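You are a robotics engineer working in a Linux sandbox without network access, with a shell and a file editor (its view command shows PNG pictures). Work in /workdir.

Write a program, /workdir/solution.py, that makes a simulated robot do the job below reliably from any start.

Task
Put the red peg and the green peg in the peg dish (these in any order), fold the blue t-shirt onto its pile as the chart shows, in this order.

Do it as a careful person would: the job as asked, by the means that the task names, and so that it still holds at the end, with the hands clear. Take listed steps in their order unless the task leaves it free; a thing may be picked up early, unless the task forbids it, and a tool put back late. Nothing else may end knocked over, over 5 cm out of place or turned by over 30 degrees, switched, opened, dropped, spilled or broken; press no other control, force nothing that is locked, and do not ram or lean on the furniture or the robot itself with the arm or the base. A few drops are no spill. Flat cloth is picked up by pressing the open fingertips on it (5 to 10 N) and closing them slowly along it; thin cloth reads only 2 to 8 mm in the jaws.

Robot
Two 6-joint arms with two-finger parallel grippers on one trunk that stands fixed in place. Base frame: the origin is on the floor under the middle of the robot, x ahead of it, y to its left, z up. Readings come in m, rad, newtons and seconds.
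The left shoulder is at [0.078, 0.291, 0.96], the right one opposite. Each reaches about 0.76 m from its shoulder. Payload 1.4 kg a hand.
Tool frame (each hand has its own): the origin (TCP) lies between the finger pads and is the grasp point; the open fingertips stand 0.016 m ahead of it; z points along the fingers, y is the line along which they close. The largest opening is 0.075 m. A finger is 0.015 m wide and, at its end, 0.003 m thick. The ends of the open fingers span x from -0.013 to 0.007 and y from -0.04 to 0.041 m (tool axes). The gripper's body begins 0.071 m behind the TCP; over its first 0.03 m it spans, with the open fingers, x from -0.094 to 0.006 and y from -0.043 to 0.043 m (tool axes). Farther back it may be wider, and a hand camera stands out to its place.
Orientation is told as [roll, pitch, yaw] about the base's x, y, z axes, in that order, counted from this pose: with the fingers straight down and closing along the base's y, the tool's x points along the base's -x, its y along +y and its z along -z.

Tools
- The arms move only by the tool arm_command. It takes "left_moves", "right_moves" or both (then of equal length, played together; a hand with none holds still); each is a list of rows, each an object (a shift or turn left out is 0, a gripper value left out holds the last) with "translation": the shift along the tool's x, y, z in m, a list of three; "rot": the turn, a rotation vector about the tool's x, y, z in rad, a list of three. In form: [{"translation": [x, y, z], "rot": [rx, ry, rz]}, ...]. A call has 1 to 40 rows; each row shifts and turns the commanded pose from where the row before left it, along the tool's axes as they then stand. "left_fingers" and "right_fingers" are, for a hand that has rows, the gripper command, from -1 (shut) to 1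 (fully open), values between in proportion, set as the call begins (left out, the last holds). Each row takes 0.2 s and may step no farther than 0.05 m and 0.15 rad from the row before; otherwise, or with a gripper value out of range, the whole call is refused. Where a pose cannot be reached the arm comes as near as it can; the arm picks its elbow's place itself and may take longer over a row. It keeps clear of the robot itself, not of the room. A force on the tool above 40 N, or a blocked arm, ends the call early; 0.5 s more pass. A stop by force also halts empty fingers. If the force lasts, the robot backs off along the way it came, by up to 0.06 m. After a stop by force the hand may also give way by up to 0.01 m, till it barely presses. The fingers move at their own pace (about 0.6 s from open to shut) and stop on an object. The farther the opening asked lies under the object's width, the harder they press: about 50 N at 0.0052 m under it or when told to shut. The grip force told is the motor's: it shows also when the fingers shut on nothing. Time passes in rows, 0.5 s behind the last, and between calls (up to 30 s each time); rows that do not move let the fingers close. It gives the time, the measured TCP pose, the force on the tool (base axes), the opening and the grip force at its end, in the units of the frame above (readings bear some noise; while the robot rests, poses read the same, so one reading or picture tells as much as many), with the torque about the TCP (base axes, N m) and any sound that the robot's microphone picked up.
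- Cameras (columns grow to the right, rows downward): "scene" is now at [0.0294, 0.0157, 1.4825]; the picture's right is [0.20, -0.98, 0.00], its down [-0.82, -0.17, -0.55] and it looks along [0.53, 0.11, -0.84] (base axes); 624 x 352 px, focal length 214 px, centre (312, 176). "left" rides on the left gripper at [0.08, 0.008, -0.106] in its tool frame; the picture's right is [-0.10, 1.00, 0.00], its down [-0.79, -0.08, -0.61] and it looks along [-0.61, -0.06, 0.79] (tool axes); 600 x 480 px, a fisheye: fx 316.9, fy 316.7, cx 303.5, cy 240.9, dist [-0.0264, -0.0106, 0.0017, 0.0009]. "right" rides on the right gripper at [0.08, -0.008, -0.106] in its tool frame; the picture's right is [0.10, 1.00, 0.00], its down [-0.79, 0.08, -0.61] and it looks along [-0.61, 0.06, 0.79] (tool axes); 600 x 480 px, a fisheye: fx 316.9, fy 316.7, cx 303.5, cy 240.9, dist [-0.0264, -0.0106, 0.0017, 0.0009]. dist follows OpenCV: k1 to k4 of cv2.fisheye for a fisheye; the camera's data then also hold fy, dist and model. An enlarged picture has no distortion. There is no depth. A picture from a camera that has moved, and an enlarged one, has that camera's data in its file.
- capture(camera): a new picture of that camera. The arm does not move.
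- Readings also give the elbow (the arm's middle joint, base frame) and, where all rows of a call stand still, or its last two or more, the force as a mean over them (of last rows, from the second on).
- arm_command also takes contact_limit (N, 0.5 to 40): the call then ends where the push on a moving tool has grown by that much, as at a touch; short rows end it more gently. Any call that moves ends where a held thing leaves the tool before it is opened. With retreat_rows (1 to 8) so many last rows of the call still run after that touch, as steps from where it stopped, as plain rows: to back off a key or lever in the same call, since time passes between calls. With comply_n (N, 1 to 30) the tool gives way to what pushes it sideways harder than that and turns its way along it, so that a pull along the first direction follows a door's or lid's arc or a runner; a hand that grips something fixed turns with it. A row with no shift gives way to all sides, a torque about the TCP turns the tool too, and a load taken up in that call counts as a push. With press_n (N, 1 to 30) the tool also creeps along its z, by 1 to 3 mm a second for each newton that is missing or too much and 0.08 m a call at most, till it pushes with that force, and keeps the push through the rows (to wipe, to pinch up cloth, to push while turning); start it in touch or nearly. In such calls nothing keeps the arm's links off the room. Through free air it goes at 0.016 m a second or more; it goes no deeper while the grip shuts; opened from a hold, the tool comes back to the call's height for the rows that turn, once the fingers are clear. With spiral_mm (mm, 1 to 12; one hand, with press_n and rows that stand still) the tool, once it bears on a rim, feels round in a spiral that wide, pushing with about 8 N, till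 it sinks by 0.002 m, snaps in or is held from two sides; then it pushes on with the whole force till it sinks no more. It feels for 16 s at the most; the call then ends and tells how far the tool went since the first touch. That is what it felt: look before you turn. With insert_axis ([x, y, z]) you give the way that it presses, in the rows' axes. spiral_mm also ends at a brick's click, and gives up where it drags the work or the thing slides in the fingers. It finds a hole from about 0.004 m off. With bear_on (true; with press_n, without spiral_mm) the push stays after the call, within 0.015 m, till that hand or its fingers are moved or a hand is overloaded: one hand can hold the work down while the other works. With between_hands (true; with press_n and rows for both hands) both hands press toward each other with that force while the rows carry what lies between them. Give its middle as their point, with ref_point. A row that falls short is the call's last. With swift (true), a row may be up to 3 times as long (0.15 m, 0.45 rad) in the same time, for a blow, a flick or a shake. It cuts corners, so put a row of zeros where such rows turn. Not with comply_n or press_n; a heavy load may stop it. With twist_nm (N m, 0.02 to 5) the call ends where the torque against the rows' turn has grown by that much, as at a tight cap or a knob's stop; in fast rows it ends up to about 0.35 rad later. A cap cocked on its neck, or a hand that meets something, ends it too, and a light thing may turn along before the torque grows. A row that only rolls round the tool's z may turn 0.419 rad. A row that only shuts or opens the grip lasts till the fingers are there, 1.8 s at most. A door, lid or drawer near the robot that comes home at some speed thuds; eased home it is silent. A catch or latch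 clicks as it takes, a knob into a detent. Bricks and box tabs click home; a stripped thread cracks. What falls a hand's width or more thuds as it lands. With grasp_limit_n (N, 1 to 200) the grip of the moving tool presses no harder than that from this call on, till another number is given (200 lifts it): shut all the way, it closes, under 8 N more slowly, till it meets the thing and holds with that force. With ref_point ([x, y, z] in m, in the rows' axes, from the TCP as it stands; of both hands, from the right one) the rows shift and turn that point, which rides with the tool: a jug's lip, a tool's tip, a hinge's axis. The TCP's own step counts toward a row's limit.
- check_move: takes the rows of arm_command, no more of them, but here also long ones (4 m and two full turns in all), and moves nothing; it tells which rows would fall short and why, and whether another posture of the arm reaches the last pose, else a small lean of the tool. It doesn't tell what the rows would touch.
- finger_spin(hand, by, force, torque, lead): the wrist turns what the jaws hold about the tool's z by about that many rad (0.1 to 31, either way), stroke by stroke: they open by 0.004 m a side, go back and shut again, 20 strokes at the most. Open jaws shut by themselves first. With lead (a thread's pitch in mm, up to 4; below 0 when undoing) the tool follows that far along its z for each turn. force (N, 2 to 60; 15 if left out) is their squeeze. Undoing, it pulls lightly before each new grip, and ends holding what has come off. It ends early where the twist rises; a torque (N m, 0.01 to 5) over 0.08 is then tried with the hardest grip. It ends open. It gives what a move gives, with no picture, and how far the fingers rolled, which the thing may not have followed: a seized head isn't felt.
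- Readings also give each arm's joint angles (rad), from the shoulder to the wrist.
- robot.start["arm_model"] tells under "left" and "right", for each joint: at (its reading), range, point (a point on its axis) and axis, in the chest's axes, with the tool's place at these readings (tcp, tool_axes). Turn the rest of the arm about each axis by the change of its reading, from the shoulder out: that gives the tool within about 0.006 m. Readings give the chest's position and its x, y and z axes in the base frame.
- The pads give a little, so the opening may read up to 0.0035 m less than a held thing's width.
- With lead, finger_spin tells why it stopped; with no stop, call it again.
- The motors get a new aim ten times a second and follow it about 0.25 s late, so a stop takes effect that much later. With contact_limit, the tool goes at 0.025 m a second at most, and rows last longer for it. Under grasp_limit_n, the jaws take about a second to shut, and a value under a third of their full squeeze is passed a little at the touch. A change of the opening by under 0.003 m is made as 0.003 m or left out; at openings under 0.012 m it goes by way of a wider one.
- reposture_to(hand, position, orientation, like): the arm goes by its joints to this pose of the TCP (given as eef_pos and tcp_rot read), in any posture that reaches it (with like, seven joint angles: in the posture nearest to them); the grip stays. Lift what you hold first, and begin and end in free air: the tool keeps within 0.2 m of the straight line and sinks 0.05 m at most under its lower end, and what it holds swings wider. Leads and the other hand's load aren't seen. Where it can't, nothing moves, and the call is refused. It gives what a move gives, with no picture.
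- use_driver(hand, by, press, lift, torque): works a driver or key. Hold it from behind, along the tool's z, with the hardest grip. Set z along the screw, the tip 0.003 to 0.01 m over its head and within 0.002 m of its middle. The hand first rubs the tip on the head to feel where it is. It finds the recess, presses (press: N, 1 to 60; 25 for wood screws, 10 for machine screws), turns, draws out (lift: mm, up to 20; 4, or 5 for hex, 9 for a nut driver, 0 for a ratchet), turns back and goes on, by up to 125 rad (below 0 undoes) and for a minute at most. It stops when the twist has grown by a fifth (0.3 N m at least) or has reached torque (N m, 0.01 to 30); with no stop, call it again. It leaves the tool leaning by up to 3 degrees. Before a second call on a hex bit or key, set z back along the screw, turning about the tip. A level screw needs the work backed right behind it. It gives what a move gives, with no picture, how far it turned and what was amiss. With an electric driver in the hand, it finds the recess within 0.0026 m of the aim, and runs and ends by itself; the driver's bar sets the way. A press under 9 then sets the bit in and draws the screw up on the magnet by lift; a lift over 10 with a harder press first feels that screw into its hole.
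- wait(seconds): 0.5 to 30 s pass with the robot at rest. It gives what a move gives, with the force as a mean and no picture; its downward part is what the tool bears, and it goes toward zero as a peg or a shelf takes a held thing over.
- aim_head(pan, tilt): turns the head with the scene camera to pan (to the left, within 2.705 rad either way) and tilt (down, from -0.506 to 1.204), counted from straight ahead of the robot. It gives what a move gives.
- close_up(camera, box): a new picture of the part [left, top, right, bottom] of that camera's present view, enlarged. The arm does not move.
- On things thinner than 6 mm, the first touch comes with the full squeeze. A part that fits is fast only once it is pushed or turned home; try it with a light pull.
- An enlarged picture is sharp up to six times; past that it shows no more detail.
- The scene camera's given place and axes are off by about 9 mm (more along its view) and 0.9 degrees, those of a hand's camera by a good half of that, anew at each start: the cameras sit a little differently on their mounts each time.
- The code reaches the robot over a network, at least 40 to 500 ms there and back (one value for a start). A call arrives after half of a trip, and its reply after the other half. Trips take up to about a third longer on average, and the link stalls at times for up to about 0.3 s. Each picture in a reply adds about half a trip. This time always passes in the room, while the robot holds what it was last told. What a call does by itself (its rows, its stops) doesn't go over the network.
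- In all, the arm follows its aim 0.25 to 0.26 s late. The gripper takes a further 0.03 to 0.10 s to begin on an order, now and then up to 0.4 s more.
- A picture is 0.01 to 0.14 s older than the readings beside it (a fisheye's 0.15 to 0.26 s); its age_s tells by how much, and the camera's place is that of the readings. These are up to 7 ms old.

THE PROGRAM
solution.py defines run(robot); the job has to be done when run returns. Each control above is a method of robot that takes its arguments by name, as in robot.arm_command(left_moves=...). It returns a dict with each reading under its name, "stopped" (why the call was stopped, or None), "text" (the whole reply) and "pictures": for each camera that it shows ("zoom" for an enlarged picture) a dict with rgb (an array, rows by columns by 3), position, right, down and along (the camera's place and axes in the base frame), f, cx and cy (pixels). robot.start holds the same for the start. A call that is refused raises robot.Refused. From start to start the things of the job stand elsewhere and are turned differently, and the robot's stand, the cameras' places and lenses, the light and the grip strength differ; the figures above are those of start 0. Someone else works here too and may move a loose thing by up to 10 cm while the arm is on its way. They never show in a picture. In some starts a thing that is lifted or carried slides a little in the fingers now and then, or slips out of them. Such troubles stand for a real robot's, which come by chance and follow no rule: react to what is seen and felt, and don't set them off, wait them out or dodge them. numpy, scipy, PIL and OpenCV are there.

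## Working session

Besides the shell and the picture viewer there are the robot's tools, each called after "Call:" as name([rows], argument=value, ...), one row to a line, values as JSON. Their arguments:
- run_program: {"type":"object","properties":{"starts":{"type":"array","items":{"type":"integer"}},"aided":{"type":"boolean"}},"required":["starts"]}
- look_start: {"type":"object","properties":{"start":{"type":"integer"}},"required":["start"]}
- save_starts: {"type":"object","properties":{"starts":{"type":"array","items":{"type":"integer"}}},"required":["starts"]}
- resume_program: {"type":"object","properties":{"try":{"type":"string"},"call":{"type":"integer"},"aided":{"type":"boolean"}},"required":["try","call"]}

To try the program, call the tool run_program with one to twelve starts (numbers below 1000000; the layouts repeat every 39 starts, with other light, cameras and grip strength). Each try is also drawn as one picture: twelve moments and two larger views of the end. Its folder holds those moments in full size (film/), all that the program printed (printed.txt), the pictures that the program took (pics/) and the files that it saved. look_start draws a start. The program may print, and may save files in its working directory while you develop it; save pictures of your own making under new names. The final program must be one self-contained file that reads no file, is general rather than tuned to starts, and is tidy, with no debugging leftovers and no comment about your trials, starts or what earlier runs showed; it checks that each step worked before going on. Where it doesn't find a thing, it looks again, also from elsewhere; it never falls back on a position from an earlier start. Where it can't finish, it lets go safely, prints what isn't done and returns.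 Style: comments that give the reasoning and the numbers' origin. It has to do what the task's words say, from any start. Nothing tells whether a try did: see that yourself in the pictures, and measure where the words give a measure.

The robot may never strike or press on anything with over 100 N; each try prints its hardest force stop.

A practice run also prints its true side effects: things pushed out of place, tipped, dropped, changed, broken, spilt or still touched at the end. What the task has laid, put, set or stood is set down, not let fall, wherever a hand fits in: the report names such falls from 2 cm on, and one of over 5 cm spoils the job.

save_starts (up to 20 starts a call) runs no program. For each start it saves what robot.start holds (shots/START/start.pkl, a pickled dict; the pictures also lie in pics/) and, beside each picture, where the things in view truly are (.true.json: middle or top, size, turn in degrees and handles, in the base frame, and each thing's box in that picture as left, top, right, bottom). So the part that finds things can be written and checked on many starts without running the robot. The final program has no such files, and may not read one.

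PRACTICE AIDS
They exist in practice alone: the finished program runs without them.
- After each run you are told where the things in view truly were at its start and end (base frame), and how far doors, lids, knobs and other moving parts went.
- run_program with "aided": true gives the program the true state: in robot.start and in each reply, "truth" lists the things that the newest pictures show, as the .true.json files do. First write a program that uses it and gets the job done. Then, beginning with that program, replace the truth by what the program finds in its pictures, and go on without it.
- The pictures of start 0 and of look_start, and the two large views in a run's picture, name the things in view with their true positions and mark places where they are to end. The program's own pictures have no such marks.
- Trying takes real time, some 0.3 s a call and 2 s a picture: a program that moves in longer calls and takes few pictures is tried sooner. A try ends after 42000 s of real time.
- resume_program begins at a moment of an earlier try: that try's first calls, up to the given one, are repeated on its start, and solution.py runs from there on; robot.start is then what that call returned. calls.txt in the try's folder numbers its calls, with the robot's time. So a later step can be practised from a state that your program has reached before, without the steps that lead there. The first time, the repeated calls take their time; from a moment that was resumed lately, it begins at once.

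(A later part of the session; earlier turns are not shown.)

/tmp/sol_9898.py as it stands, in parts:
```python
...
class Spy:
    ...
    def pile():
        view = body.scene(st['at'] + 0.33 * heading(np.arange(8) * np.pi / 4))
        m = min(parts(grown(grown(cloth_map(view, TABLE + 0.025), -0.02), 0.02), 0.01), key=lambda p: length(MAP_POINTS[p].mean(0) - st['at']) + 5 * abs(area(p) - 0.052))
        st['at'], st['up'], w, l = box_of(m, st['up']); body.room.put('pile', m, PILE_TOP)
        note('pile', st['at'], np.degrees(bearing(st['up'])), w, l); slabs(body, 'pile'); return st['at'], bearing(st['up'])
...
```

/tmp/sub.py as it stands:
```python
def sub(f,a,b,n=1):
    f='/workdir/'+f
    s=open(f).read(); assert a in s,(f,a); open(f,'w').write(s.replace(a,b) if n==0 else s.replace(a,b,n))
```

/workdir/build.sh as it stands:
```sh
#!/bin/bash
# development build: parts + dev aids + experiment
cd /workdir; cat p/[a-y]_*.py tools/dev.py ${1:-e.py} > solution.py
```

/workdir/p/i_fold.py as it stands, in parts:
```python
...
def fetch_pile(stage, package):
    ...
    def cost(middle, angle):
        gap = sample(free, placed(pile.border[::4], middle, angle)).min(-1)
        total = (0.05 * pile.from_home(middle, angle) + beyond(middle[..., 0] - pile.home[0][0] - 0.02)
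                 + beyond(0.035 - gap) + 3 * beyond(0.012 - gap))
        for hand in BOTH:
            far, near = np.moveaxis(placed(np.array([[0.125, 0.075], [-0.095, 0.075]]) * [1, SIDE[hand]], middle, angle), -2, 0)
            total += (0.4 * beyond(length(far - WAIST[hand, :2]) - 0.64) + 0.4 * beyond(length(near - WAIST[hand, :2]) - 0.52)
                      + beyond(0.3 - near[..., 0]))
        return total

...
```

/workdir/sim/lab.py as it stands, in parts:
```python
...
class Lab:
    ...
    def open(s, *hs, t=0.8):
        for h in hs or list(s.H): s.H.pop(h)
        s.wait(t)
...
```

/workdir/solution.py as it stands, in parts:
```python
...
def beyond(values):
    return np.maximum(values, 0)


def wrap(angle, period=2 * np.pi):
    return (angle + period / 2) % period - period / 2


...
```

```bash
cd /workdir; for s in 43 50 53 64; do echo "=== $s"; grep -n -E "TRUE|box |far fold|fold reads" runs/030_start$s/log.txt | tail -n 22 | cut -c1-330 | grep -v "folded'" | head -16; done; sed -n 120,160p runs/030_start64/calls.txt | cut -c1-150
```

```text
=== 43
282:   # TRUE hung {'own_corners': [[0.554, -0.151, 1.196], [0.572, 0.115, 1.207], [0.589, 0.117, 0.882], [0.561, -0.122, 0.913]], 'neck': [0.504, -0.019, 0.814], 'lies_open': 0.18, 'top_z': 1.225, 'size': None, 'centre': [0.537, -0.001, 1.012], 'yaw': None} tips [0.545 0.139 1.215] [ 0.546 -0.14   1.21 ]
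301:   # TRUE seen {'own_corners': [[0.34, 0.011, 0.757], [0.52, 0.176, 0.785], [0.622, -0.067, 0.755], [0.265, -0.067, 0.653]], 'neck': [0.411, -0.181, 0.745], 'lies_open': 0.64, 'top_z': 0.809, 'size': None, 'centre': [0.414, 0.002, 0.747], 'yaw': None} tips [0.511 0.209 0.803] [ 0.162 -0.473  1.028]
332:   # TRUE hung {'own_corners': [[0.479, 0.124, 0.966], [0.531, 0.164, 1.203], [0.579, -0.119, 1.138], [0.533, -0.145, 0.871]], 'neck': [0.547, -0.232, 1.116], 'lies_open': 0.19, 'top_z': 1.229, 'size': None, 'centre': [0.536, -0.043, 1.088], 'yaw': None} tips [0.542 0.176 1.218] [ 0.541 -0.184  1.221]
342:   # TRUE hung {'own_corners': [[0.704, 0.125, 0.853], [0.678, 0.158, 1.093], [0.742, -0.118, 1.017], [0.786, -0.133, 0.766]], 'neck': [0.698, -0.222, 0.993], 'lies_open': 0.24, 'top_z': 1.122, 'size': None, 'centre': [0.71, -0.037, 0.97], 'yaw': None} tips [0.688 0.171 1.114] [ 0.691 -0.173  1.102]
349:   # TRUE laid {'own_corners': [[0.547, 0.135, 0.745], [0.31, 0.155, 0.752], [0.415, -0.118, 0.758], [0.64, -0.119, 0.741]], 'neck': [0.405, -0.228, 0.743], 'lies_open': 0.69, 'top_z': 0.779, 'size': None, 'centre': [0.431, -0.032, 0.748], 'yaw': None} tips [0.32  0.166 0.752] [ 0.321 -0.168  0.761]
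365:   # TRUE seen {'own_corners': [[0.546, 0.135, 0.745], [0.301, 0.139, 0.742], [0.415, -0.117, 0.758], [0.64, -0.119, 0.741]], 'neck': [0.406, -0.228, 0.743], 'lies_open': 0.71, 'top_z': 0.779, 'size': None, 'centre': [0.431, -0.033, 0.747], 'yaw': None} tips [0.159 0.471 1.022] [ 0.162 -0.471  1.024]
398:   # TRUE hung {'own_corners': [[0.684, 0.212, 1.083], [0.692, 0.238, 0.901], [0.748, -0.041, 0.794], [0.736, -0.028, 0.965]], 'neck': [0.7, -0.152, 1.022], 'lies_open': 0.19, 'top_z': 1.12, 'size': None, 'centre': [0.694, 0.043, 0.992], 'yaw': None} tips [0.671 0.205 1.099] [ 0.693 -0.114  1.095]
405:   # TRUE laid {'own_corners': [[0.316, 0.196, 0.768], [0.485, 0.236, 0.749], [0.598, -0.063, 0.753], [0.455, -0.059, 0.756]], 'neck': [0.372, -0.177, 0.753], 'lies_open': 0.62, 'top_z': 0.786, 'size': None, 'centre': [0.404, 0.02, 0.749], 'yaw': None} tips [0.296 0.176 0.763] [ 0.322 -0.136  0.759]
421:   # TRUE seen {'own_corners': [[0.32, 0.206, 0.754], [0.485, 0.236, 0.75], [0.598, -0.063, 0.753], [0.457, -0.06, 0.752]], 'neck': [0.378, -0.177, 0.742], 'lies_open': 0.65, 'top_z': 0.778, 'size': None, 'centre': [0.403, 0.02, 0.748], 'yaw': None} tips [0.16  0.473 1.025] [ 0.161 -0.471  1.025]
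424:   # TRUE seen {'own_corners': [[0.32, 0.206, 0.754], [0.485, 0.236, 0.75], [0.598, -0.063, 0.753], [0.457, -0.06, 0.752]], 'neck': [0.378, -0.177, 0.742], 'lies_open': 0.65, 'top_z': 0.778, 'size': None, 'centre': [0.403, 0.02, 0.748], 'yaw': None} tips [0.16  0.473 1.025] [ 0.161 -0.471  1.025]
450:   # far fold: widths {0: np.float64(0.158), 1: 0.16} points {0: np.float64(0.19210430605354928), 1: np.float64(0.2927004817219137)}
457:   # TRUE folded {'own_corners': [[0.326, 0.209, 0.752], [0.445, 0.23, 0.775], [0.387, -0.079, 0.765], [0.46, -0.059, 0.751]], 'neck': [0.382, -0.177, 0.742], 'lies_open': 0.48, 'top_z': 0.78, 'size': None, 'centre': [0.39, 0.019, 0.75], 'yaw': None} tips [0.453 0.198 0.761] [ 0.386 -0.064  0.765]
477:   # TRUE seen {'own_corners': [[0.326, 0.209, 0.752], [0.437, 0.235, 0.769], [0.382, -0.086, 0.759], [0.461, -0.059, 0.75]], 'neck': [0.382, -0.176, 0.742], 'lies_open': 0.5, 'top_z': 0.779, 'size': None, 'centre': [0.39, 0.019, 0.75], 'yaw': None} tips [0.161 0.471 1.026] [ 0.164 -0.473  1.024]
478:   # box [0.377 0.022] -86.7341 size 0.1819 0.3931 fill 0.9884 widths [0.175 0.183 0.182 0.179 0.183]
510:   # TRUE folded {'own_corners': [[0.335, -0.053, 0.787], [0.463, -0.104, 0.771], [0.38, -0.085, 0.758], [0.463, -0.06, 0.744]], 'neck': [0.382, -0.175, 0.742], 'lies_open': 0.3, 'top_z': 0.797, 'size': None, 'centre': [0.395, -0.04, 0.754], 'yaw': None} tips [ 0.47  -0.084  0.77 ] [ 0.334 -0.051  0.769]
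530:   # TRUE seen {'own_corners': [[0.336, -0.117, 0.766], [0.459, -0.112, 0.756], [0.377, -0.088, 0.755], [0.462, -0.061, 0.746]], 'neck': [0.382, -0.175, 0.742], 'lies_open': 0.3, 'top_z': 0.787, 'size': None, 'centre': [0.394, -0.041, 0.754], 'yaw': None} tips [0.164 0.479 1.03 ] [ 0.163 -0.474  1.024]
=== 50
481:   # TRUE hung {'own_corners': [[0.678, 0.242, 1.084], [0.611, 0.259, 0.897], [0.63, -0.027, 0.747], [0.723, -0.072, 0.987]], 'neck': [0.695, -0.127, 0.968], 'lies_open': 0.21, 'top_z': 1.11, 'size': None, 'centre': [0.658, 0.037, 0.97], 'yaw': None} tips [0.658 0.229 1.098] [ 0.677 -0.119  1.092]
488:   # TRUE laid {'own_corners': [[0.305, 0.217, 0.751], [0.47, 0.242, 0.742], [0.625, -0.061, 0.745], [0.413, -0.118, 0.751]], 'neck': [0.406, -0.17, 0.746], 'lies_open': 0.69, 'top_z': 0.776, 'size': None, 'centre': [0.402, 0.008, 0.747], 'yaw': None} tips [0.283 0.2   0.76 ] [ 0.302 -0.144  0.758]
504:   # TRUE seen {'own_corners': [[0.309, 0.217, 0.749], [0.47, 0.242, 0.742], [0.625, -0.061, 0.745], [0.414, -0.117, 0.75]], 'neck': [0.407, -0.17, 0.744], 'lies_open': 0.71, 'top_z': 0.768, 'size': None, 'centre': [0.402, 0.008, 0.746], 'yaw': None} tips [0.164 0.474 1.02 ] [ 0.162 -0.476  1.022]
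536:   # TRUE hung {'own_corners': [[0.633, 0.277, 0.903], [0.661, 0.243, 1.031], [0.703, -0.098, 0.959], [0.603, -0.04, 0.762]], 'neck': [0.655, -0.141, 0.992], 'lies_open': 0.21, 'top_z': 1.101, 'size': None, 'centre': [0.648, 0.037, 0.973], 'yaw': None} tips [0.646 0.234 1.095] [ 0.669 -0.127  1.093]
543:   # TRUE laid {'own_corners': [[0.45, 0.262, 0.75], [0.342, 0.217, 0.751], [0.425, -0.122, 0.751], [0.603, -0.052, 0.749]], 'neck': [0.375, -0.176, 0.742], 'lies_open': 0.7, 'top_z': 0.774, 'size': None, 'centre': [0.386, 0.013, 0.746], 'yaw': None} tips [0.274 0.208 0.756] [ 0.297 -0.152  0.758]
559:   # TRUE seen {'own_corners': [[0.45, 0.262, 0.75], [0.343, 0.216, 0.753], [0.426, -0.119, 0.751], [0.603, -0.052, 0.749]], 'neck': [0.376, -0.176, 0.742], 'lies_open': 0.71, 'top_z': 0.77, 'size': None, 'centre': [0.386, 0.014, 0.746], 'yaw': None} tips [0.164 0.473 1.022] [ 0.163 -0.476  1.024]
591:   # TRUE hung {'own_corners': [[0.665, 0.242, 1.041], [0.6, 0.262, 0.875], [0.61, -0.051, 0.755], [0.709, -0.084, 0.979]], 'neck': [0.685, -0.155, 0.971], 'lies_open': 0.2, 'top_z': 1.1, 'size': None, 'centre': [0.647, 0.029, 0.971], 'yaw': None} tips [0.647 0.233 1.094] [ 0.668 -0.133  1.096]
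598:   # TRUE laid {'own_corners': [[0.325, 0.222, 0.754], [0.477, 0.255, 0.75], [0.616, -0.054, 0.743], [0.414, -0.12, 0.754]], 'neck': [0.399, -0.181, 0.742], 'lies_open': 0.73, 'top_z': 0.777, 'size': None, 'centre': [0.391, 0.01, 0.746], 'yaw': None} tips [0.271 0.206 0.754] [ 0.296 -0.155  0.76 ]
614:   # TRUE seen {'own_corners': [[0.326, 0.211, 0.751], [0.474, 0.247, 0.749], [0.609, -0.063, 0.743], [0.409, -0.126, 0.754]], 'neck': [0.391, -0.187, 0.742], 'lies_open': 0.75, 'top_z': 0.766, 'size': None, 'centre': [0.386, 0.003, 0.745], 'yaw': None} tips [0.162 0.475 1.022] [ 0.161 -0.474  1.024]
617:   # TRUE seen {'own_corners': [[0.326, 0.211, 0.751], [0.474, 0.247, 0.749], [0.609, -0.063, 0.743], [0.409, -0.126, 0.754]], 'neck': [0.391, -0.187, 0.742], 'lies_open': 0.75, 'top_z': 0.766, 'size': None, 'centre': [0.386, 0.003, 0.745], 'yaw': None} tips [0.162 0.475 1.022] [ 0.161 -0.474  1.024]
643:   # far fold: widths {0: np.float64(0.1589223133424818), 1: 0.16} points {0: np.float64(0.2148670501920005), 1: np.float64(0.3165124339497268)}
650:   # TRUE folded {'own_corners': [[0.327, 0.216, 0.751], [0.395, 0.232, 0.773], [0.355, -0.083, 0.753], [0.414, -0.117, 0.753]], 'neck': [0.398, -0.179, 0.742], 'lies_open': 0.53, 'top_z': 0.776, 'size': None, 'centre': [0.366, 0.005, 0.747], 'yaw': None} tips [0.406 0.202 0.761] [ 0.35  -0.071  0.764]
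670:   # TRUE seen {'own_corners': [[0.327, 0.216, 0.751], [0.368, 0.228, 0.756], [0.357, -0.079, 0.762], [0.413, -0.119, 0.753]], 'neck': [0.396, -0.18, 0.742], 'lies_open': 0.54, 'top_z': 0.777, 'size': None, 'centre': [0.365, 0.005, 0.747], 'yaw': None} tips [0.162 0.473 1.022] [ 0.164 -0.473  1.025]
671:   # box [0.381 0.034] -82.8953 size 0.1892 0.4254 fill 0.9981 widths [0.177 0.186 0.187 0.192 0.197]
719:   # TRUE folded {'own_corners': [[0.34, -0.11, 0.772], [0.428, -0.137, 0.757], [0.356, -0.082, 0.761], [0.41, -0.113, 0.75]], 'neck': [0.395, -0.174, 0.742], 'lies_open': 0.29, 'top_z': 0.78, 'size': None, 'centre': [0.369, -0.062, 0.752], 'yaw': None} tips [ 0.46  -0.12   0.767] [ 0.309 -0.1    0.767]
739:   # TRUE seen {'own_corners': [[0.348, -0.168, 0.754], [0.426, -0.165, 0.751], [0.356, -0.107, 0.761], [0.408, -0.141, 0.75]], 'neck': [0.391, -0.201, 0.742], 'lies_open': 0.29, 'top_z': 0.779, 'size': None, 'centre': [0.369, -0.089, 0.752], 'yaw': None} tips [0.161 0.472 1.028] [ 0.164 -0.472  1.023]
=== 53
284:   # TRUE hung {'own_corners': [[0.678, -0.184, 0.813], [0.671, -0.224, 1.094], [0.694, 0.12, 0.993], [0.645, 0.143, 0.755]], 'neck': [0.665, 0.195, 1.007], 'lies_open': 0.15, 'top_z': 1.115, 'size': None, 'centre': [0.659, 0.018, 0.959], 'yaw': None} tips [0.659 0.166 1.107] [ 0.664 -0.201  1.106]
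291:   # TRUE laid {'own_corners': [[0.538, -0.166, 0.742], [0.293, -0.226, 0.751], [0.386, 0.109, 0.748], [0.576, 0.158, 0.75]], 'neck': [0.339, 0.215, 0.742], 'lies_open': 0.79, 'top_z': 0.769, 'size': None, 'centre': [0.391, 0.028, 0.746], 'yaw': None} tips [0.277 0.169 0.756] [ 0.276 -0.199  0.758]
307:   # TRUE seen {'own_corners': [[0.538, -0.166, 0.742], [0.291, -0.225, 0.75], [0.39, 0.102, 0.75], [0.576, 0.158, 0.751]], 'neck': [0.339, 0.216, 0.742], 'lies_open': 0.8, 'top_z': 0.767, 'size': None, 'centre': [0.391, 0.026, 0.745], 'yaw': None} tips [0.164 0.473 1.027] [ 0.165 -0.473  1.021]
340:   # TRUE hung {'own_corners': [[0.644, -0.26, 1.067], [0.634, -0.255, 0.875], [0.643, 0.037, 0.778], [0.705, 0.05, 0.985]], 'neck': [0.664, 0.144, 1.013], 'lies_open': 0.18, 'top_z': 1.102, 'size': None, 'centre': [0.654, -0.042, 0.977], 'yaw': None} tips [0.661 0.11  1.094] [ 0.641 -0.239  1.101]
347:   # TRUE laid {'own_corners': [[0.278, -0.239, 0.75], [0.456, -0.252, 0.742], [0.575, 0.056, 0.741], [0.406, 0.089, 0.758]], 'neck': [0.347, 0.18, 0.744], 'lies_open': 0.7, 'top_z': 0.775, 'size': None, 'centre': [0.375, -0.021, 0.747], 'yaw': None} tips [0.289 0.142 0.76 ] [ 0.264 -0.211  0.757]
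363:   # TRUE seen {'own_corners': [[0.281, -0.237, 0.748], [0.456, -0.252, 0.742], [0.575, 0.056, 0.741], [0.407, 0.088, 0.758]], 'neck': [0.348, 0.18, 0.743], 'lies_open': 0.72, 'top_z': 0.771, 'size': None, 'centre': [0.375, -0.021, 0.746], 'yaw': None} tips [0.164 0.476 1.025] [ 0.162 -0.473  1.023]
396:   # TRUE hung {'own_corners': [[0.627, -0.262, 0.89], [0.641, -0.257, 1.068], [0.71, 0.047, 0.987], [0.633, 0.019, 0.775]], 'neck': [0.671, 0.147, 0.976], 'lies_open': 0.19, 'top_z': 1.106, 'size': None, 'centre': [0.654, -0.045, 0.977], 'yaw': None} tips [0.66  0.111 1.081] [ 0.633 -0.239  1.098]
403:   # TRUE laid {'own_corners': [[0.439, -0.25, 0.742], [0.277, -0.237, 0.747], [0.393, 0.092, 0.754], [0.55, 0.025, 0.741]], 'neck': [0.365, 0.172, 0.742], 'lies_open': 0.67, 'top_z': 0.782, 'size': None, 'centre': [0.366, -0.021, 0.747], 'yaw': None} tips [0.28  0.137 0.758] [ 0.261 -0.212  0.759]
419:   # TRUE seen {'own_corners': [[0.439, -0.25, 0.742], [0.278, -0.236, 0.747], [0.394, 0.091, 0.752], [0.55, 0.025, 0.741]], 'neck': [0.365, 0.172, 0.742], 'lies_open': 0.7, 'top_z': 0.776, 'size': None, 'centre': [0.366, -0.021, 0.746], 'yaw': None} tips [0.163 0.475 1.022] [ 0.161 -0.474  1.025]
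422:   # TRUE seen {'own_corners': [[0.439, -0.25, 0.742], [0.278, -0.236, 0.747], [0.394, 0.091, 0.752], [0.55, 0.025, 0.741]], 'neck': [0.365, 0.172, 0.742], 'lies_open': 0.7, 'top_z': 0.776, 'size': None, 'centre': [0.366, -0.021, 0.746], 'yaw': None} tips [0.163 0.475 1.022] [ 0.161 -0.474  1.025]
449:   # far fold: widths {1: np.float64(0.172), 0: 0.16} points {1: np.float64(0.22931038504268128), 0: np.float64(0.2955268159751915)}
456:   # TRUE folded {'own_corners': [[0.4, -0.25, 0.754], [0.285, -0.236, 0.747], [0.398, 0.085, 0.751], [0.338, 0.037, 0.762]], 'neck': [0.369, 0.169, 0.742], 'lies_open': 0.47, 'top_z': 0.785, 'size': None, 'centre': [0.344, -0.022, 0.75], 'yaw': None} tips [0.327 0.024 0.764] [ 0.395 -0.213  0.761]
476:   # TRUE seen {'own_corners': [[0.399, -0.25, 0.756], [0.285, -0.236, 0.747], [0.399, 0.087, 0.749], [0.33, 0.037, 0.765]], 'neck': [0.369, 0.169, 0.742], 'lies_open': 0.49, 'top_z': 0.774, 'size': None, 'centre': [0.345, -0.022, 0.748], 'yaw': None} tips [0.164 0.474 1.021] [ 0.161 -0.474  1.025]
477:   # box [ 0.376 -0.022] 86.2758 size 0.1823 0.4265 fill 0.9982 widths [0.184 0.184 0.179 0.177 0.18 ]
508:   # TRUE folded {'own_corners': [[0.412, 0.115, 0.776], [0.295, 0.096, 0.769], [0.399, 0.087, 0.745], [0.324, 0.049, 0.758]], 'neck': [0.369, 0.169, 0.742], 'lies_open': 0.25, 'top_z': 0.801, 'size': None, 'centre': [0.347, 0.062, 0.755], 'yaw': None} tips [0.284 0.105 0.772] [0.422 0.116 0.765]
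528:   # TRUE seen {'own_corners': [[0.433, 0.164, 0.76], [0.311, 0.197, 0.758], [0.397, 0.097, 0.746], [0.321, 0.063, 0.759]], 'neck': [0.374, 0.181, 0.742], 'lies_open': 0.25, 'top_z': 0.797, 'size': None, 'centre': [0.345, 0.079, 0.755], 'yaw': None} tips [0.163 0.474 1.02 ] [ 0.163 -0.474  1.031]
=== 64
269:   # TRUE hung {'own_corners': [[0.641, -0.165, 0.819], [0.656, -0.224, 1.094], [0.693, 0.111, 0.996], [0.661, 0.154, 0.782]], 'neck': [0.674, 0.19, 1.026], 'lies_open': 0.15, 'top_z': 1.123, 'size': None, 'centre': [0.66, 0.021, 0.972], 'yaw': None} tips [0.657 0.163 1.108] [ 0.661 -0.203  1.11 ]
276:   # TRUE laid {'own_corners': [[0.543, -0.156, 0.742], [0.287, -0.218, 0.754], [0.412, 0.095, 0.75], [0.559, 0.148, 0.741]], 'neck': [0.336, 0.212, 0.742], 'lies_open': 0.75, 'top_z': 0.772, 'size': None, 'centre': [0.397, 0.027, 0.746], 'yaw': None} tips [0.29  0.167 0.759] [ 0.29  -0.203  0.759]
292:   # TRUE seen {'own_corners': [[0.543, -0.156, 0.742], [0.285, -0.223, 0.742], [0.414, 0.092, 0.751], [0.559, 0.148, 0.741]], 'neck': [0.337, 0.213, 0.742], 'lies_open': 0.76, 'top_z': 0.766, 'size': None, 'centre': [0.397, 0.027, 0.745], 'yaw': None} tips [0.163 0.475 1.022] [ 0.163 -0.474  1.024]
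324:   # TRUE hung {'own_corners': [[0.659, -0.252, 1.067], [0.649, -0.258, 0.881], [0.622, 0.055, 0.784], [0.699, 0.092, 0.975]], 'neck': [0.677, 0.147, 1.02], 'lies_open': 0.16, 'top_z': 1.107, 'size': None, 'centre': [0.66, -0.034, 0.983], 'yaw': None} tips [0.676 0.124 1.097] [ 0.651 -0.235  1.097]
331:   # TRUE laid {'own_corners': [[0.304, -0.23, 0.747], [0.471, -0.249, 0.745], [0.587, 0.059, 0.743], [0.421, 0.104, 0.754]], 'neck': [0.359, 0.178, 0.744], 'lies_open': 0.68, 'top_z': 0.772, 'size': None, 'centre': [0.387, -0.015, 0.746], 'yaw': None} tips [0.299 0.151 0.761] [ 0.276 -0.208  0.759]
347:   # TRUE seen {'own_corners': [[0.306, -0.23, 0.747], [0.472, -0.249, 0.745], [0.587, 0.059, 0.743], [0.422, 0.103, 0.754]], 'neck': [0.361, 0.178, 0.742], 'lies_open': 0.7, 'top_z': 0.768, 'size': None, 'centre': [0.387, -0.015, 0.746], 'yaw': None} tips [0.162 0.472 1.024] [ 0.161 -0.474  1.023]
380:   # TRUE hung {'own_corners': [[0.65, -0.262, 0.883], [0.674, -0.247, 1.062], [0.721, 0.064, 0.99], [0.649, 0.052, 0.77]], 'neck': [0.697, 0.143, 0.998], 'lies_open': 0.17, 'top_z': 1.107, 'size': None, 'centre': [0.667, -0.036, 0.979], 'yaw': None} tips [0.679 0.122 1.094] [ 0.656 -0.238  1.097]
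387:   # TRUE laid {'own_corners': [[0.461, -0.251, 0.742], [0.301, -0.228, 0.752], [0.416, 0.094, 0.752], [0.595, 0.049, 0.743]], 'neck': [0.386, 0.173, 0.742], 'lies_open': 0.71, 'top_z': 0.777, 'size': None, 'centre': [0.388, -0.019, 0.747], 'yaw': None} tips [0.304 0.152 0.757] [ 0.275 -0.212  0.762]
403:   # TRUE seen {'own_corners': [[0.46, -0.251, 0.742], [0.303, -0.228, 0.751], [0.417, 0.093, 0.751], [0.595, 0.049, 0.743]], 'neck': [0.388, 0.173, 0.742], 'lies_open': 0.72, 'top_z': 0.773, 'size': None, 'centre': [0.388, -0.019, 0.746], 'yaw': None} tips [0.162 0.473 1.024] [ 0.16  -0.475  1.022]
406:   # TRUE seen {'own_corners': [[0.46, -0.251, 0.742], [0.303, -0.228, 0.751], [0.417, 0.093, 0.751], [0.595, 0.049, 0.743]], 'neck': [0.388, 0.173, 0.742], 'lies_open': 0.72, 'top_z': 0.773, 'size': None, 'centre': [0.388, -0.019, 0.746], 'yaw': None} tips [0.162 0.473 1.024] [ 0.16  -0.475  1.022]
433:   # far fold: widths {1: np.float64(0.172), 0: 0.16} points {1: np.float64(0.22978692997152225), 0: np.float64(0.3097928824174572)}
440:   # TRUE folded {'own_corners': [[0.409, -0.245, 0.756], [0.315, -0.232, 0.75], [0.422, 0.089, 0.75], [0.336, 0.061, 0.766]], 'neck': [0.391, 0.168, 0.742], 'lies_open': 0.48, 'top_z': 0.781, 'size': None, 'centre': [0.366, -0.02, 0.75], 'yaw': None} tips [0.337 0.056 0.765] [ 0.409 -0.216  0.763]
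460:   # TRUE seen {'own_corners': [[0.413, -0.247, 0.751], [0.315, -0.232, 0.75], [0.422, 0.089, 0.75], [0.329, 0.063, 0.763]], 'neck': [0.391, 0.169, 0.742], 'lies_open': 0.48, 'top_z': 0.778, 'size': None, 'centre': [0.366, -0.02, 0.749], 'yaw': None} tips [0.163 0.473 1.025] [ 0.162 -0.473  1.021]
461:   # box [ 0.372 -0.026] 86.906 size 0.1761 0.4295 fill 0.9967 widths [0.173 0.179 0.171 0.174 0.173]
493:   # TRUE folded {'own_corners': [[0.428, 0.121, 0.781], [0.321, 0.118, 0.777], [0.422, 0.087, 0.744], [0.32, 0.075, 0.754]], 'neck': [0.391, 0.167, 0.742], 'lies_open': 0.25, 'top_z': 0.796, 'size': None, 'centre': [0.367, 0.061, 0.755], 'yaw': None} tips [0.308 0.119 0.767] [0.44  0.122 0.769]
513:   # TRUE seen {'own_corners': [[0.455, 0.16, 0.768], [0.333, 0.161, 0.751], [0.422, 0.087, 0.746], [0.322, 0.072, 0.755]], 'neck': [0.392, 0.167, 0.742], 'lies_open': 0.26, 'top_z': 0.789, 'size': None, 'centre': [0.368, 0.062, 0.754], 'yaw': None} tips [0.162 0.472 1.025] [ 0.16  -0.469  1.031]
120 191.9 s close_up
121 192.6 s capture
122 193.1 s capture
123 194.9 s arm_command
124 196.3 s arm_command
125 196.8 s capture
126 197.4 s capture
127 201.0 s arm_command
128 201.4 s close_up
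129 205.3 s arm_command
130 205.7 s capture
131 206.4 s capture
132 209.7 s arm_command
133 211.2 s arm_command
134 211.7 s capture
135 212.2 s capture
136 216.9 s arm_command
137 217.3 s close_up
138 217.9 s capture
139 218.5 s capture
140 220.7 s arm_command
141 222.6 s arm_command
142 223.1 s capture
143 223.7 s capture
144 227.0 s arm_command
145 227.4 s close_up
146 228.1 s close_up
147 230.5 s arm_command
148 232.9 s arm_command
149 236.1 s arm_command
150 237.4 s arm_command
151 239.6 s arm_command
152 240.0 s close_up
153 243.7 s arm_command
154 244.1 s capture
155 244.8 s capture
156 248.4 s arm_command
157 249.6 s reposture_to
158 250.7 s reposture_to
159 252.8 s arm_command
160 253.2 s capture
```

```bash
cd /workdir; cat tools/dry.py; cat emu.sh; cat p/b_kin.py; ls runs/030_start64
```

```text
# kinematics only: the folding steps on ideal cloth maps
import sys,pickle,types; sys.path.insert(0,'/workdir/tools'); import prog, numpy as np
G={}; prog.use(G,'y'); globals().update({k:v for k,v in G.items() if not k.startswith('__')})
LOG=[]
def note(*a): LOG.append(a)
for k in ('look','tell','peek'): G[k]=lambda *a,**k:None
G['note']=note; G['seen_shift']=lambda *a:np.zeros(2)
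LAY=pickle.load(open('/workdir/sim/layouts.pkl','rb'))
class Dry(Body):
    def __init__(s):
        s.room=Room(); s.aim=PARK.copy(); s.offsets=([np.zeros(2)],[np.zeros(2)]); s.pinched=[DOWN,DOWN]; s.w=[0.075,0.075]; s.paths=[]
    def pose(s,h): return forward(h,s.aim[h])[:2]
    def joints(s): return s.aim.copy()
    def opening(s,h): return s.w[h] or 0.004
    def force(s,h): return np.array([0,0,6.0])
    def play(s,path,hands,speed=0,opening=None,**o):
        s.paths.append(np.array(path)); 
        for h in hands: s.aim[h]=path[-1][h]
        return True
    def fingers(s,hands,opening,**o):
        for h in hands: s.w[h]=opening
    def press(s,targets,force,opening=None):
        s.lead({h:p+np.outer([0.025,0.012,0],UP) for h,p in targets.items()})
    def hand_view(s,h): return None
    def scene(s,r=None): return None
def rect(m,a,size): return polygon(placed(CORNERS*size,np.array(m[:2],float),a))
class DBox(Box):
    def locate(s):
        s.map=s.cover=rect(s.middle,s.angle,s.size); s.body.room.put(s.name,s.map,s.top)
    def drag(s,cost):
        s.middle,s.angle=s.best_pose(cost); note('drag',s.middle,np.degrees(s.angle),float(cost(s.middle,s.angle))); s.locate()
    def push(s,cost,free): s.drag(cost)
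def world(n):
    L=LAY[n]; b=Dry(); t=types.SimpleNamespace(); a,d=L['front']; t.depth=MAP_POINTS@heading(a)-d; c=L['chart']
    t.chart=rect(np.array(c[:2])+0.05*heading(c[2]),c[2],np.array([0.12,0.42])); b.room.put('chart',t.chart,TABLE+0.27)
    t.dish=rect(L['dish'],L['dish'][2],DISH_SIZE); G['Box']=DBox
    G['find_pile']=lambda b,t:DBox(b,'pile',None,PILE_SIZE,PILE_TOP,np.array(L['pile'][:2]),wrap(L['pile'][2]+np.pi/2))
    st=Stage(b,t); st.shirt=lambda h=0:st.cloth; st.cloth=np.zeros(MAP_SHAPE,bool); st.clear(); return b,st
def shape(st,hem_hand,skew,pts,shift=0.0):
    out=heading(bearing(st.out)+skew); up=-SIDE[hem_hand]*across(out); o=st.at(shift+0.015,min(0.03,np.sqrt(0.56**2-(st.middle[0]-0.135)**2)-0.48)*SIDE[hem_hand])-0.197*up
    o=o+st.out*np.clip(sample(distance_to(st.table.chart),o+0.245*out+0.3*up)-0.05,-0.027,0)
    return polygon([o+a*out+b*up for a,b in pts])
HALF=[tuple(p) for p in PATTERN]+[(0,0.40),(-0.052,0.423),(-0.099,0.40),(-0.099,0)]
STRIP=[(0.08,0),(0.08,0.40),(0.052,0.423),(0,0.40),(-0.052,0.423),(-0.099,0.40),(-0.099,0)]
PACK=[(0.085,0.205),(0.085,0.42),(-0.1,0.42),(-0.1,0.205)]
def step(b,f):
    LOG.clear(); b.aim=PARK.copy()
    b.refusal=''
    try: f(); r=''
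    except Trouble as e: r=str(e)
    fl=[a[1] for a in LOG if 'fault' in a[0]]
    gp=[a[1] for a in LOG if a[0]=='pair gap']; hv=[(round(a[4]),round(a[6],2)) for a in LOG if a[0]=='hover']
    mg=min((arm_gaps(*np.moveaxis(forward(BOTH,p)[2],1,0)).min() for p in b.paths),default=0); b.paths.clear()
    return ' '.join(f'{1000*x:.0f}' if x>0.009 else '.' for x in fl)+' gap '+' '.join(f'{1000*x:.0f}' for x in gp)+f' min {1000*mg:.0f} '+str(hv[-2:])+r
def run(n,hem,skew,which='tfhp'):
    skew=skew*SIDE[hem]
    b,st=world(n); G['hanging']=lambda *a:(0.3,0.3,True); out=[]
    lie=Lie(shape(st,hem,skew,HALF),st)
    if 't' in which: out.append(step(b,lambda:turn_over(b,st,lie)))
    st.cloth=lie.cloth
    if 'f' in which: out.append(step(b,lambda:fold_far_side(b,st)))
    st.cloth=shape(st,hem,skew,STRIP)
    if 'h' in which: out.append(step(b,lambda:fold_hem_up(b,st,lie)))
    st.cloth=shape(st,hem,skew,PACK)
    if 'p' in which: out.append(step(b,lambda:put_on_pile(b,st,lie.up))); out.append(str([a[1:] for a in LOG if a[0]=='drag']))
    return f'{n} x {st.middle[0]:.2f} y {st.middle[1]:.2f} a {bearing(st.out):.1f} hem {hem} skew {skew}: '+' | '.join(out)
if __name__=='__main__':
    from multiprocessing import Pool
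    jobs=[(int(n),h,s,sys.argv[1]) for n in sys.argv[3:] for h in (0,1) for s in eval(sys.argv[2])]
    for r in Pool(2).starmap(run,jobs): print(r)
#!/bin/bash
# two at a time
cd /workdir; export OMP_NUM_THREADS=1 OPENBLAS_NUM_THREADS=1; cp solution.py /tmp/sol_$$.py; export SOL=/tmp/sol_$$.py
printf '%s\n' "$@" | xargs -P2 -n1 python sim/emu.py 2>&1
# ---------------------------------------------------------------- kinematics
# The lengths and ranges are those of robot.start["arm_model"], in closed form: a waist,
# three parallel pitch joints, a sideways lean and a roll whose axis misses the fingers.
# All places of a hand in this program are those of its tip, the middle between the fingertips.
SIDE = np.array([1.0, -1.0])
WAIST = np.array([[0.06, 0.3, 0.96], [0.06, -0.3, 0.96]])
SHOULDER, UPPER_ARM, FOREARM, WRIST, ELBOW_ZERO = 0.02, 0.264, 0.2523, 0.0739, 0.2401
TIP = 0.016                                                    # fingertips ahead of the TCP
WRIST_TO_TIP = np.array([0.044, 0.0, 0.1664 + TIP])
# The ranges less 0.06 rad for corrections; the elbow also stays 0.3 rad short of straight.
JOINT_MIN = np.array([-2.52, -1.47, ELBOW_ZERO + 0.3, -1.47, 0.1, -2.0])
JOINT_MAX = np.array([2.95, 2.0, 2.99, 1.47, 3.04, 2.0])
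STIFFNESS = np.array([80.0, 80.0, 80.0, 10.0, 10.0, 10.0])    # N m/rad, torque over lag
DOWN = np.diag([-1.0, 1.0, -1.0])                              # tool axes at roll = pitch = yaw = 0
FULL_OPENING = 0.075
# Balls that cover an arm: a place, the radius toward the room (below zero if it does not count
# there), and that toward the other arm, which also covers what check_move keeps apart.
# First fingers, body, wrist and hand camera, as x, y, z in tool axes.
TOOL_BALLS = np.array(
    [[0, 0, 0, 0.014, 0.022], [-0.008, 0, -0.025, 0.025, 0.031], [-0.025, 0, -0.05, 0.035, 0.032]]
    + [[x, side * y, z, *radii] for side in SIDE for x, y, z, *radii in (
        [-0.078, 0.028, -0.085, 0.022, 0.022], [-0.044, 0.028, -0.085, 0.022, 0.022],
        [-0.01, 0.028, -0.085, 0.022, 0.022], [-0.114, 0.075, -0.073, -0.03, -0.008])]
    + [[-0.044, 0, -0.125, 0.034, 0.034], [-0.044, 0, -0.166, 0.038, 0.038],
       [0.08, 0, -0.106, 0.018, 0.022], [0.035, 0, -0.12, 0.018, 0.018]]) - [0, 0, TIP, 0, 0]
# Then the wrist's motor and the forearm, along and across their links.
WRIST_BALLS = np.array([[-0.023, -0.083, -0.03, 0.028], [0.027, -0.076, -0.03, 0.028]])
FOREARM_BALLS = np.array([[0, 0, 0.04, 0.052], [0.063, 0, 0.04, 0.042], [0.126, 0, 0.04, 0.036],
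                          [0.189, 0, 0.04, 0.036], [0.252, 0, 0.04, 0.049], [0.041, -0.063, -0.03, 0.069]])
RADII, ARM_RADII = np.vstack([balls[:, -2:] for balls in (TOOL_BALLS, WRIST_BALLS, FOREARM_BALLS)]).T


def forward(hand, q):
    """Tip, tool axes and ball centres for joint angles; hand may be an array of hands."""
    side = SIDE[hand][..., None]
    waist, shoulder, elbow, pitch, lean, roll = np.moveaxis(q, -1, 0)[..., None]
    out = at_height(heading(-(side * waist)[..., 0]), 0.0)

    def link(angle):
        return np.sin(angle) * out + np.cos(angle) * UP

    pitch, lean, roll = shoulder + elbow + pitch, side * (lean - np.pi / 2), -side * roll
    first = WAIST[hand] + SHOULDER * out + UPPER_ARM * link(shoulder)
    forearm = [link(shoulder + elbow - ELBOW_ZERO + turn) for turn in (0, np.pi / 2)]
    ahead, aside, back = link(pitch), at_height(across(out), 0.0), link(pitch + np.pi / 2)
    z = np.cos(lean) * ahead + np.sin(lean) * aside
    y = np.cos(lean) * aside - np.sin(lean) * ahead
    axes = np.stack([np.cos(roll) * back + np.sin(roll) * y,
                     np.cos(roll) * y - np.sin(roll) * back, z], -1)
    wrist = first + FOREARM * forearm[0] + WRIST * ahead
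    tip = wrist + axes @ WRIST_TO_TIP
    balls = np.concatenate([tip[..., None, :] + TOOL_BALLS[:, :3] @ np.swapaxes(axes, -1, -2),
                            wrist[..., None, :] + WRIST_BALLS[:, :2] @ np.stack([z, back], -2),
                            first[..., None, :] + FOREARM_BALLS[:, :2] @ np.stack(forearm, -2)], -2)
    return tip, axes, balls


def inverse(hand, tip, axes):
    """Joint angles for tool poses; a pose beyond reach gives a straight elbow."""
    side, wrist = SIDE[hand], tip - axes @ WRIST_TO_TIP - WAIST[hand]
    azimuth, x, z = bearing(wrist), axes[..., 0], axes[..., 2]
    out = at_height(heading(azimuth), 0.0)
    pitch = wrap(np.arctan2(np.sum(z * out, -1), z[..., 2]) - 2.0) + 2.0
    lean = np.arcsin(np.clip(np.sum(z * np.cross(UP, out), -1), -1, 1))
    back = np.cos(pitch)[..., None] * out - np.sin(pitch)[..., None] * UP
    roll = np.arctan2(np.sum(x * np.cross(z, back), -1), np.sum(x * back, -1))
    far = length(wrist[..., :2]) - SHOULDER - WRIST * np.sin(pitch)
    high = wrist[..., 2] - WRIST * np.cos(pitch)
    bend = np.arccos(np.clip((far ** 2 + high ** 2 - UPPER_ARM ** 2 - FOREARM ** 2)
                             / (2 * UPPER_ARM * FOREARM), -1, 1))
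    shoulder = np.arctan2(far, high) - np.arctan2(FOREARM * np.sin(bend),
                                                  UPPER_ARM + FOREARM * np.cos(bend))
    elbow = bend + ELBOW_ZERO
    return np.stack([-side * azimuth, shoulder, elbow, pitch - shoulder - elbow,
                     np.pi / 2 + side * lean, -side * roll], -1)


def tool_axes(yaw, tilt):
    """Fingers down, closing across the direction yaw, their tips tilted toward it."""
    yaw, tilt = np.broadcast_arrays(yaw, tilt)
    toward = at_height(heading(yaw), 0.0)
    y = np.cross(UP, toward)
    z = np.sin(tilt)[..., None] * toward - np.cos(tilt)[..., None] * UP
    return np.stack([np.cross(y, z), y, z], -1)


def turned(axes, angle):
    return Rotation.from_rotvec(angle * UP).as_matrix() @ axes


def leaned(axes, lean):
    """Tool axes turned so that the wrist moves toward a level vector, by its length in rad."""
    return Rotation.from_rotvec(at_height(across(lean), 0.0)).as_matrix() @ axes


def pressing(hand, q, force):
    """The joint command that makes the soft arm at q push straight down with that force."""
    probes = forward(hand, q + 1e-4 * np.vstack([np.zeros(6), np.eye(6)]))[0][:, 2]
    return q - force * (probes[1:] - probes[0]) / 1e-4 / STIFFNESS


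calls.txt
film.png
log.txt
printed.txt
solution.py
```

```bash
cd /workdir; sed -i "s/for k in ('look','tell','peek')/for k in ('look','tell','peek','slabs')/" tools/dry.py; python tools/dry.py hp "(0.07,)" 25 4 11 14 17 20 32 36 2>&1 | cut -c1-300
```

```text
25 x 0.38 y -0.01 a -0.0 hem 0 skew 0.07: . . . . . gap 23 min 18 [(142, np.float64(0.45)), (53, np.float64(0.08))] | . . . . . . . gap 67 16 min 16 [(57, np.float64(0.45)), (126, np.float64(0.08))] | [(array([ 0.389, -0.373]), np.float64(29.91831180523293), 0.06070347868114552)]
25 x 0.38 y -0.01 a -0.0 hem 1 skew -0.07: . 10 . . . gap 26 min 18 [(45, np.float64(0.45)), (127, np.float64(0.0))] | . . 10 . . . . gap 33 22 min 23 [(113, np.float64(0.45)), (41, np.float64(0.15))] | [(array([ 0.389, -0.233]), np.float64(29.91831180523293), 0.008846812023536856)]
4 x 0.39 y 0.00 a -0.0 hem 0 skew 0.07: . . 12 . . gap 25 min 18 [(119, np.float64(0.45)), (50, np.float64(0.15))] | . . . . . . . gap 74 9 min 9 [(64, np.float64(0.45)), (126, np.float64(0.15))] | [(array([ 0.391, -0.346]), np.float64(11.918311805232928), 0.07161480378604038)]
4 x 0.39 y 0.00 a -0.0 hem 1 skew -0.07: . . . . . gap 25 min 18 [(61, np.float64(0.45)), (130, np.float64(0.15))] | . . . . . . . gap 24 13 min 13 [(106, np.float64(0.45)), (41, np.float64(0.23))] | [(array([ 0.391, -0.176]), np.float64(11.918311805232928), 0.014223718436910206)]
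11 x 0.38 y 0.00 a -0.0 hem 0 skew 0.07: . . . . . gap 24 min 18 [(122, np.float64(0.45)), (53, np.float64(0.15))] | . . . . . . . gap 67 13 min 13 [(65, np.float64(0.45)), (134, np.float64(0.15))] | [(array([ 0.381, -0.374]), np.float64(39.91831180523294), 0.055911145781203875)]
11 x 0.38 y 0.00 a -0.0 hem 1 skew -0.07: . . 9 . . gap 24 min 18 [(58, np.float64(0.45)), (127, np.float64(0.15))] | . . . . . . . gap 27 16 min 16 [(106, np.float64(0.45)), (41, np.float64(0.3))] | [(array([ 0.401, -0.174]), np.float64(17.00000000000001), 0.0011180339887498921)]
14 x 0.38 y 0.00 a -0.0 hem 0 skew 0.07: . . . . . gap 24 min 18 [(122, np.float64(0.45)), (53, np.float64(0.15))] | . . . . . . . gap 76 13 min 13 [(65, np.float64(0.45)), (134, np.float64(0.15))] | [(array([ 0.371, -0.338]), np.float64(10.918311805232914), 0.061714073730371174)]
14 x 0.38 y 0.00 a -0.0 hem 1 skew -0.07: . . . . . gap 24 min 18 [(58, np.float64(0.45)), (124, np.float64(0.07))] | . . . . . . . gap 24 18 min 18 [(106, np.float64(0.45)), (37, np.float64(0.23))] | [(array([ 0.361, -0.168]), np.float64(-0.5408440973835485), 0.005060000000000002)]
17 x 0.38 y 0.00 a -0.0 hem 0 skew 0.07: . . . . . gap 24 min 18 [(122, np.float64(0.45)), (53, np.float64(0.15))] | . . . . . . . gap 65 13 min 13 [(65, np.float64(0.45)), (134, np.float64(0.15))] | [(array([ 0.369, -0.33 ]), np.float64(8.109931678279791), 0.07039722786325346)]
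17 x 0.38 y 0.00 a -0.0 hem 1 skew -0.07: . . 9 . . gap 24 min 18 [(58, np.float64(0.45)), (127, np.float64(0.15))] | . . . . . . . gap 26 17 min 17 [(106, np.float64(0.45)), (41, np.float64(0.22))] | [(array([ 0.369, -0.17 ]), np.float64(2.3803537269715602), 0.020360297301816852)]
20 x 0.38 y 0.00 a -0.0 hem 0 skew 0.07: . . . . . gap 24 min 18 [(122, np.float64(0.45)), (53, np.float64(0.15))] | . . . . . . . gap 60 13 min 13 [(65, np.float64(0.45)), (134, np.float64(0.15))] | [(array([ 0.378, -0.345]), np.float64(16.264699735272334), 0.062227957168661314)]
20 x 0.38 y 0.00 a -0.0 hem 1 skew -0.07: . . 9 . . gap 24 min 18 [(58, np.float64(0.45)), (127, np.float64(0.15))] | . . . . . . . gap 29 16 min 16 [(106, np.float64(0.45)), (41, np.float64(0.3))] | [(array([ 0.388, -0.215]), np.float64(21.994277686580567), 0.014046860441876566)]
32 x 0.38 y 0.02 a -0.0 hem 0 skew 0.07: . 10 . . . gap 26 min 17 [(135, np.float64(0.45)), (53, np.float64(0.0))] | . . 10 . . . . gap 51 21 min 20 [(67, np.float64(0.45)), (136, np.float64(0.15))] | [(array([ 0.382, -0.337]), np.float64(24.918311805232932), 0.04824143784099058)]
32 x 0.38 y 0.02 a -0.0 hem 1 skew -0.07: . . . . . gap 23 min 18 [(38, np.float64(0.45)), (127, np.float64(0.07))] | . . 10 . . . . gap 29 22 min 22 [(113, np.float64(0.45)), (41, np.float64(0.3))] | [(array([ 0.382, -0.227]), np.float64(24.918311805232932), 0.008620000000000003)]
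36 x 0.38 y 0.00 a -0.0 hem 0 skew 0.07: . . . . . gap 24 min 18 [(122, np.float64(0.45)), (53, np.float64(0.15))] | . . . . . . . gap 69 13 min 13 [(65, np.float64(0.45)), (134, np.float64(0.15))] | [(array([ 0.366, -0.333]), np.float64(-2.0985796742592675), 0.07714593781399134)]
36 x 0.38 y 0.00 a -0.0 hem 1 skew -0.07: . . 9 . . gap 24 min 18 [(58, np.float64(0.45)), (127, np.float64(0.15))] | . . . . . . . gap 24 16 min 16 [(106, np.float64(0.45)), (41, np.float64(0.3))] | [(array([ 0.366, -0.173]), np.float64(-2.0985796742592675), 0.024958954286139395)]
```

```bash
cd /workdir; FLAT=-1 TB=300 EMU="dict(kc=30,Lb=.009,yld=4)" timeout 550 ./emu.sh 25 | tail -5; grep -E "Traceback|Error|SLIP|ALL DONE|hung |box|ON PILE" /tmp/emu/25/log.txt | cut -c1-250 | tail -20
```

```text
25 t=134 awake 39 calls 114 real 125 [] pegs [20, 20] 
 26 t=None cpu 0.0 real 1 close_up camera=scene box=[196, 165, 416, 289]
 30 t=None cpu 0.0 real 0 close_up camera=scene box=[174, 124, 461, 279]
 31 t=None cpu 0.4 real 0 close_up camera=scene box=[174, 124, 461, 279]
 40 t=None cpu 0.0 real 0 close_up camera=scene box=[183, 124, 403, 248]
 48 t=None cpu 0.0 real 0 close_up camera=scene box=[174, 124, 461, 279]
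   # box [0.385 0.018] -94.8701 size 0.198 0.4146 fill 0.9847 widths [0.208 0.208 0.19  0.184 0.18 ]
 57 t=None cpu 0.0 real 1 close_up camera=scene box=[235, 138, 455, 262]
 65 t=None cpu 0.0 real 0 close_up camera=scene box=[174, 124, 461, 279]
   # box [ 0.38  -0.078] 89.1406 size 0.2162 0.2202 fill 0.9707 widths [0.181 0.206 0.221 0.221 0.211]
 66 t=None cpu 0.4 real 0 close_up camera=scene box=[362, 122, 529, 268]
 72 t=None cpu 0.0 real 0 close_up camera=scene box=[327, 144, 505, 313]
 78 t=None cpu 0.0 real 0 close_up camera=scene box=[351, 143, 530, 311]
 84 t=None cpu 0.0 real 0 close_up camera=scene box=[327, 141, 504, 307]
   # hung 0.1603 ends {np.int64(0): array([ 0.262, -0.23 ]), np.int64(1): array([ 0.472, -0.277])}
 97 t=None cpu 0.0 real 1 close_up camera=scene box=[366, 130, 586, 254]
   # TRUE package hung {'own_corners': [[0.253, -0.388, 0.988], [0.379, -0.406, 0.958], [0.356, -0.431, 0.911], [0.359, -0.43, 0.945]], 'neck': [0.309, -0.433, 0.992], 'lies_open': None, 'top_z': np.float64(1.027), 'size': None, 'centre': [0.316, -0.
101 t=None cpu 0.0 real 1 close_up camera=scene box=[288, 133, 508, 257]
109 t=None cpu 0.0 real 0 close_up camera=scene box=[359, 166, 471, 269]
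   # TRUE ON PILE {'own_corners': [[0.275, -0.235, 0.81], [0.448, -0.255, 0.797], [0.378, -0.326, 0.786], [0.387, -0.317, 0.786]], 'neck': [0.359, -0.247, 0.833], 'lies_open': None, 'top_z': np.float64(0.872), 'size': None, 'centre': [0.338, -0.322, 
   # ALL DONE
```

```bash
cd /workdir; PYTHONPATH=/tmp python - <<'E'
from sub import sub
sub('p/i_fold.py',"                 + beyond(0.035 - gap) + 3 * beyond(0.012 - gap))","                 + beyond(np.abs(wrap(angle - pile.home[1])) - 0.3) + beyond(0.035 - gap) + 3 * beyond(0.012 - gap))")
E
./build.sh; python -c "import ast;ast.parse(open('solution.py').read())"
```

```text
(no output)
```

Call:
resume_program(try="030_start64", call=127, aided=true)

```text
start 64: the program ran to its end; ended at 301 s after 63 calls; force stops 0; side effects: gw tee pile was pushed out of place; picture: runs/031_start64/film.png
truly, at the start (base frame, m): peg middle [0.303, 0.389, 0.748], turned -30.0 degrees; peg dish top [0.43, 0.43, 0.744], turned -90.0 degrees; peg middle [0.252, -0.04, 0.748], turned 113.0 degrees; blue t-shirt middle [0.444, 0.131, 0.766], its own corners (two of the hem, then the upper outer ends) [[0.461, 0.121, 0.741], [0.437, 0.184, 0.741], [0.422, 0.223, 0.745], [0.497, 0.047, 0.741]], the middle of its top edge [0.464, 0.244, 0.741], 24% lying open; peg dish middle [0.43, 0.43, 0.755], turned -90.0 degrees; folded blue t-shirt middle [0.479, -0.333, 0.771], turned -83.0 degrees
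truly, at the end (base frame, m): peg middle [0.428, 0.412, 0.752], turned 0.0 degrees; peg dish top [0.43, 0.431, 0.744], turned -90.0 degrees; peg middle [0.421, 0.452, 0.752], turned -179.0 degrees; blue t-shirt middle [0.367, -0.207, 0.805], its own corners (two of the hem, then the upper outer ends) [[0.442, -0.12, 0.825], [0.429, -0.239, 0.804], [0.395, -0.157, 0.794], [0.346, -0.225, 0.807]], the middle of its top edge [0.413, -0.167, 0.832], 18% lying open; peg dish middle [0.43, 0.431, 0.755], turned -90.0 degrees; folded blue t-shirt middle [0.373, -0.206, 0.771], turned -68.0 degrees; folded blue t-shirt middle [0.384, -0.208, 0.75], turned -69.0 degrees
```

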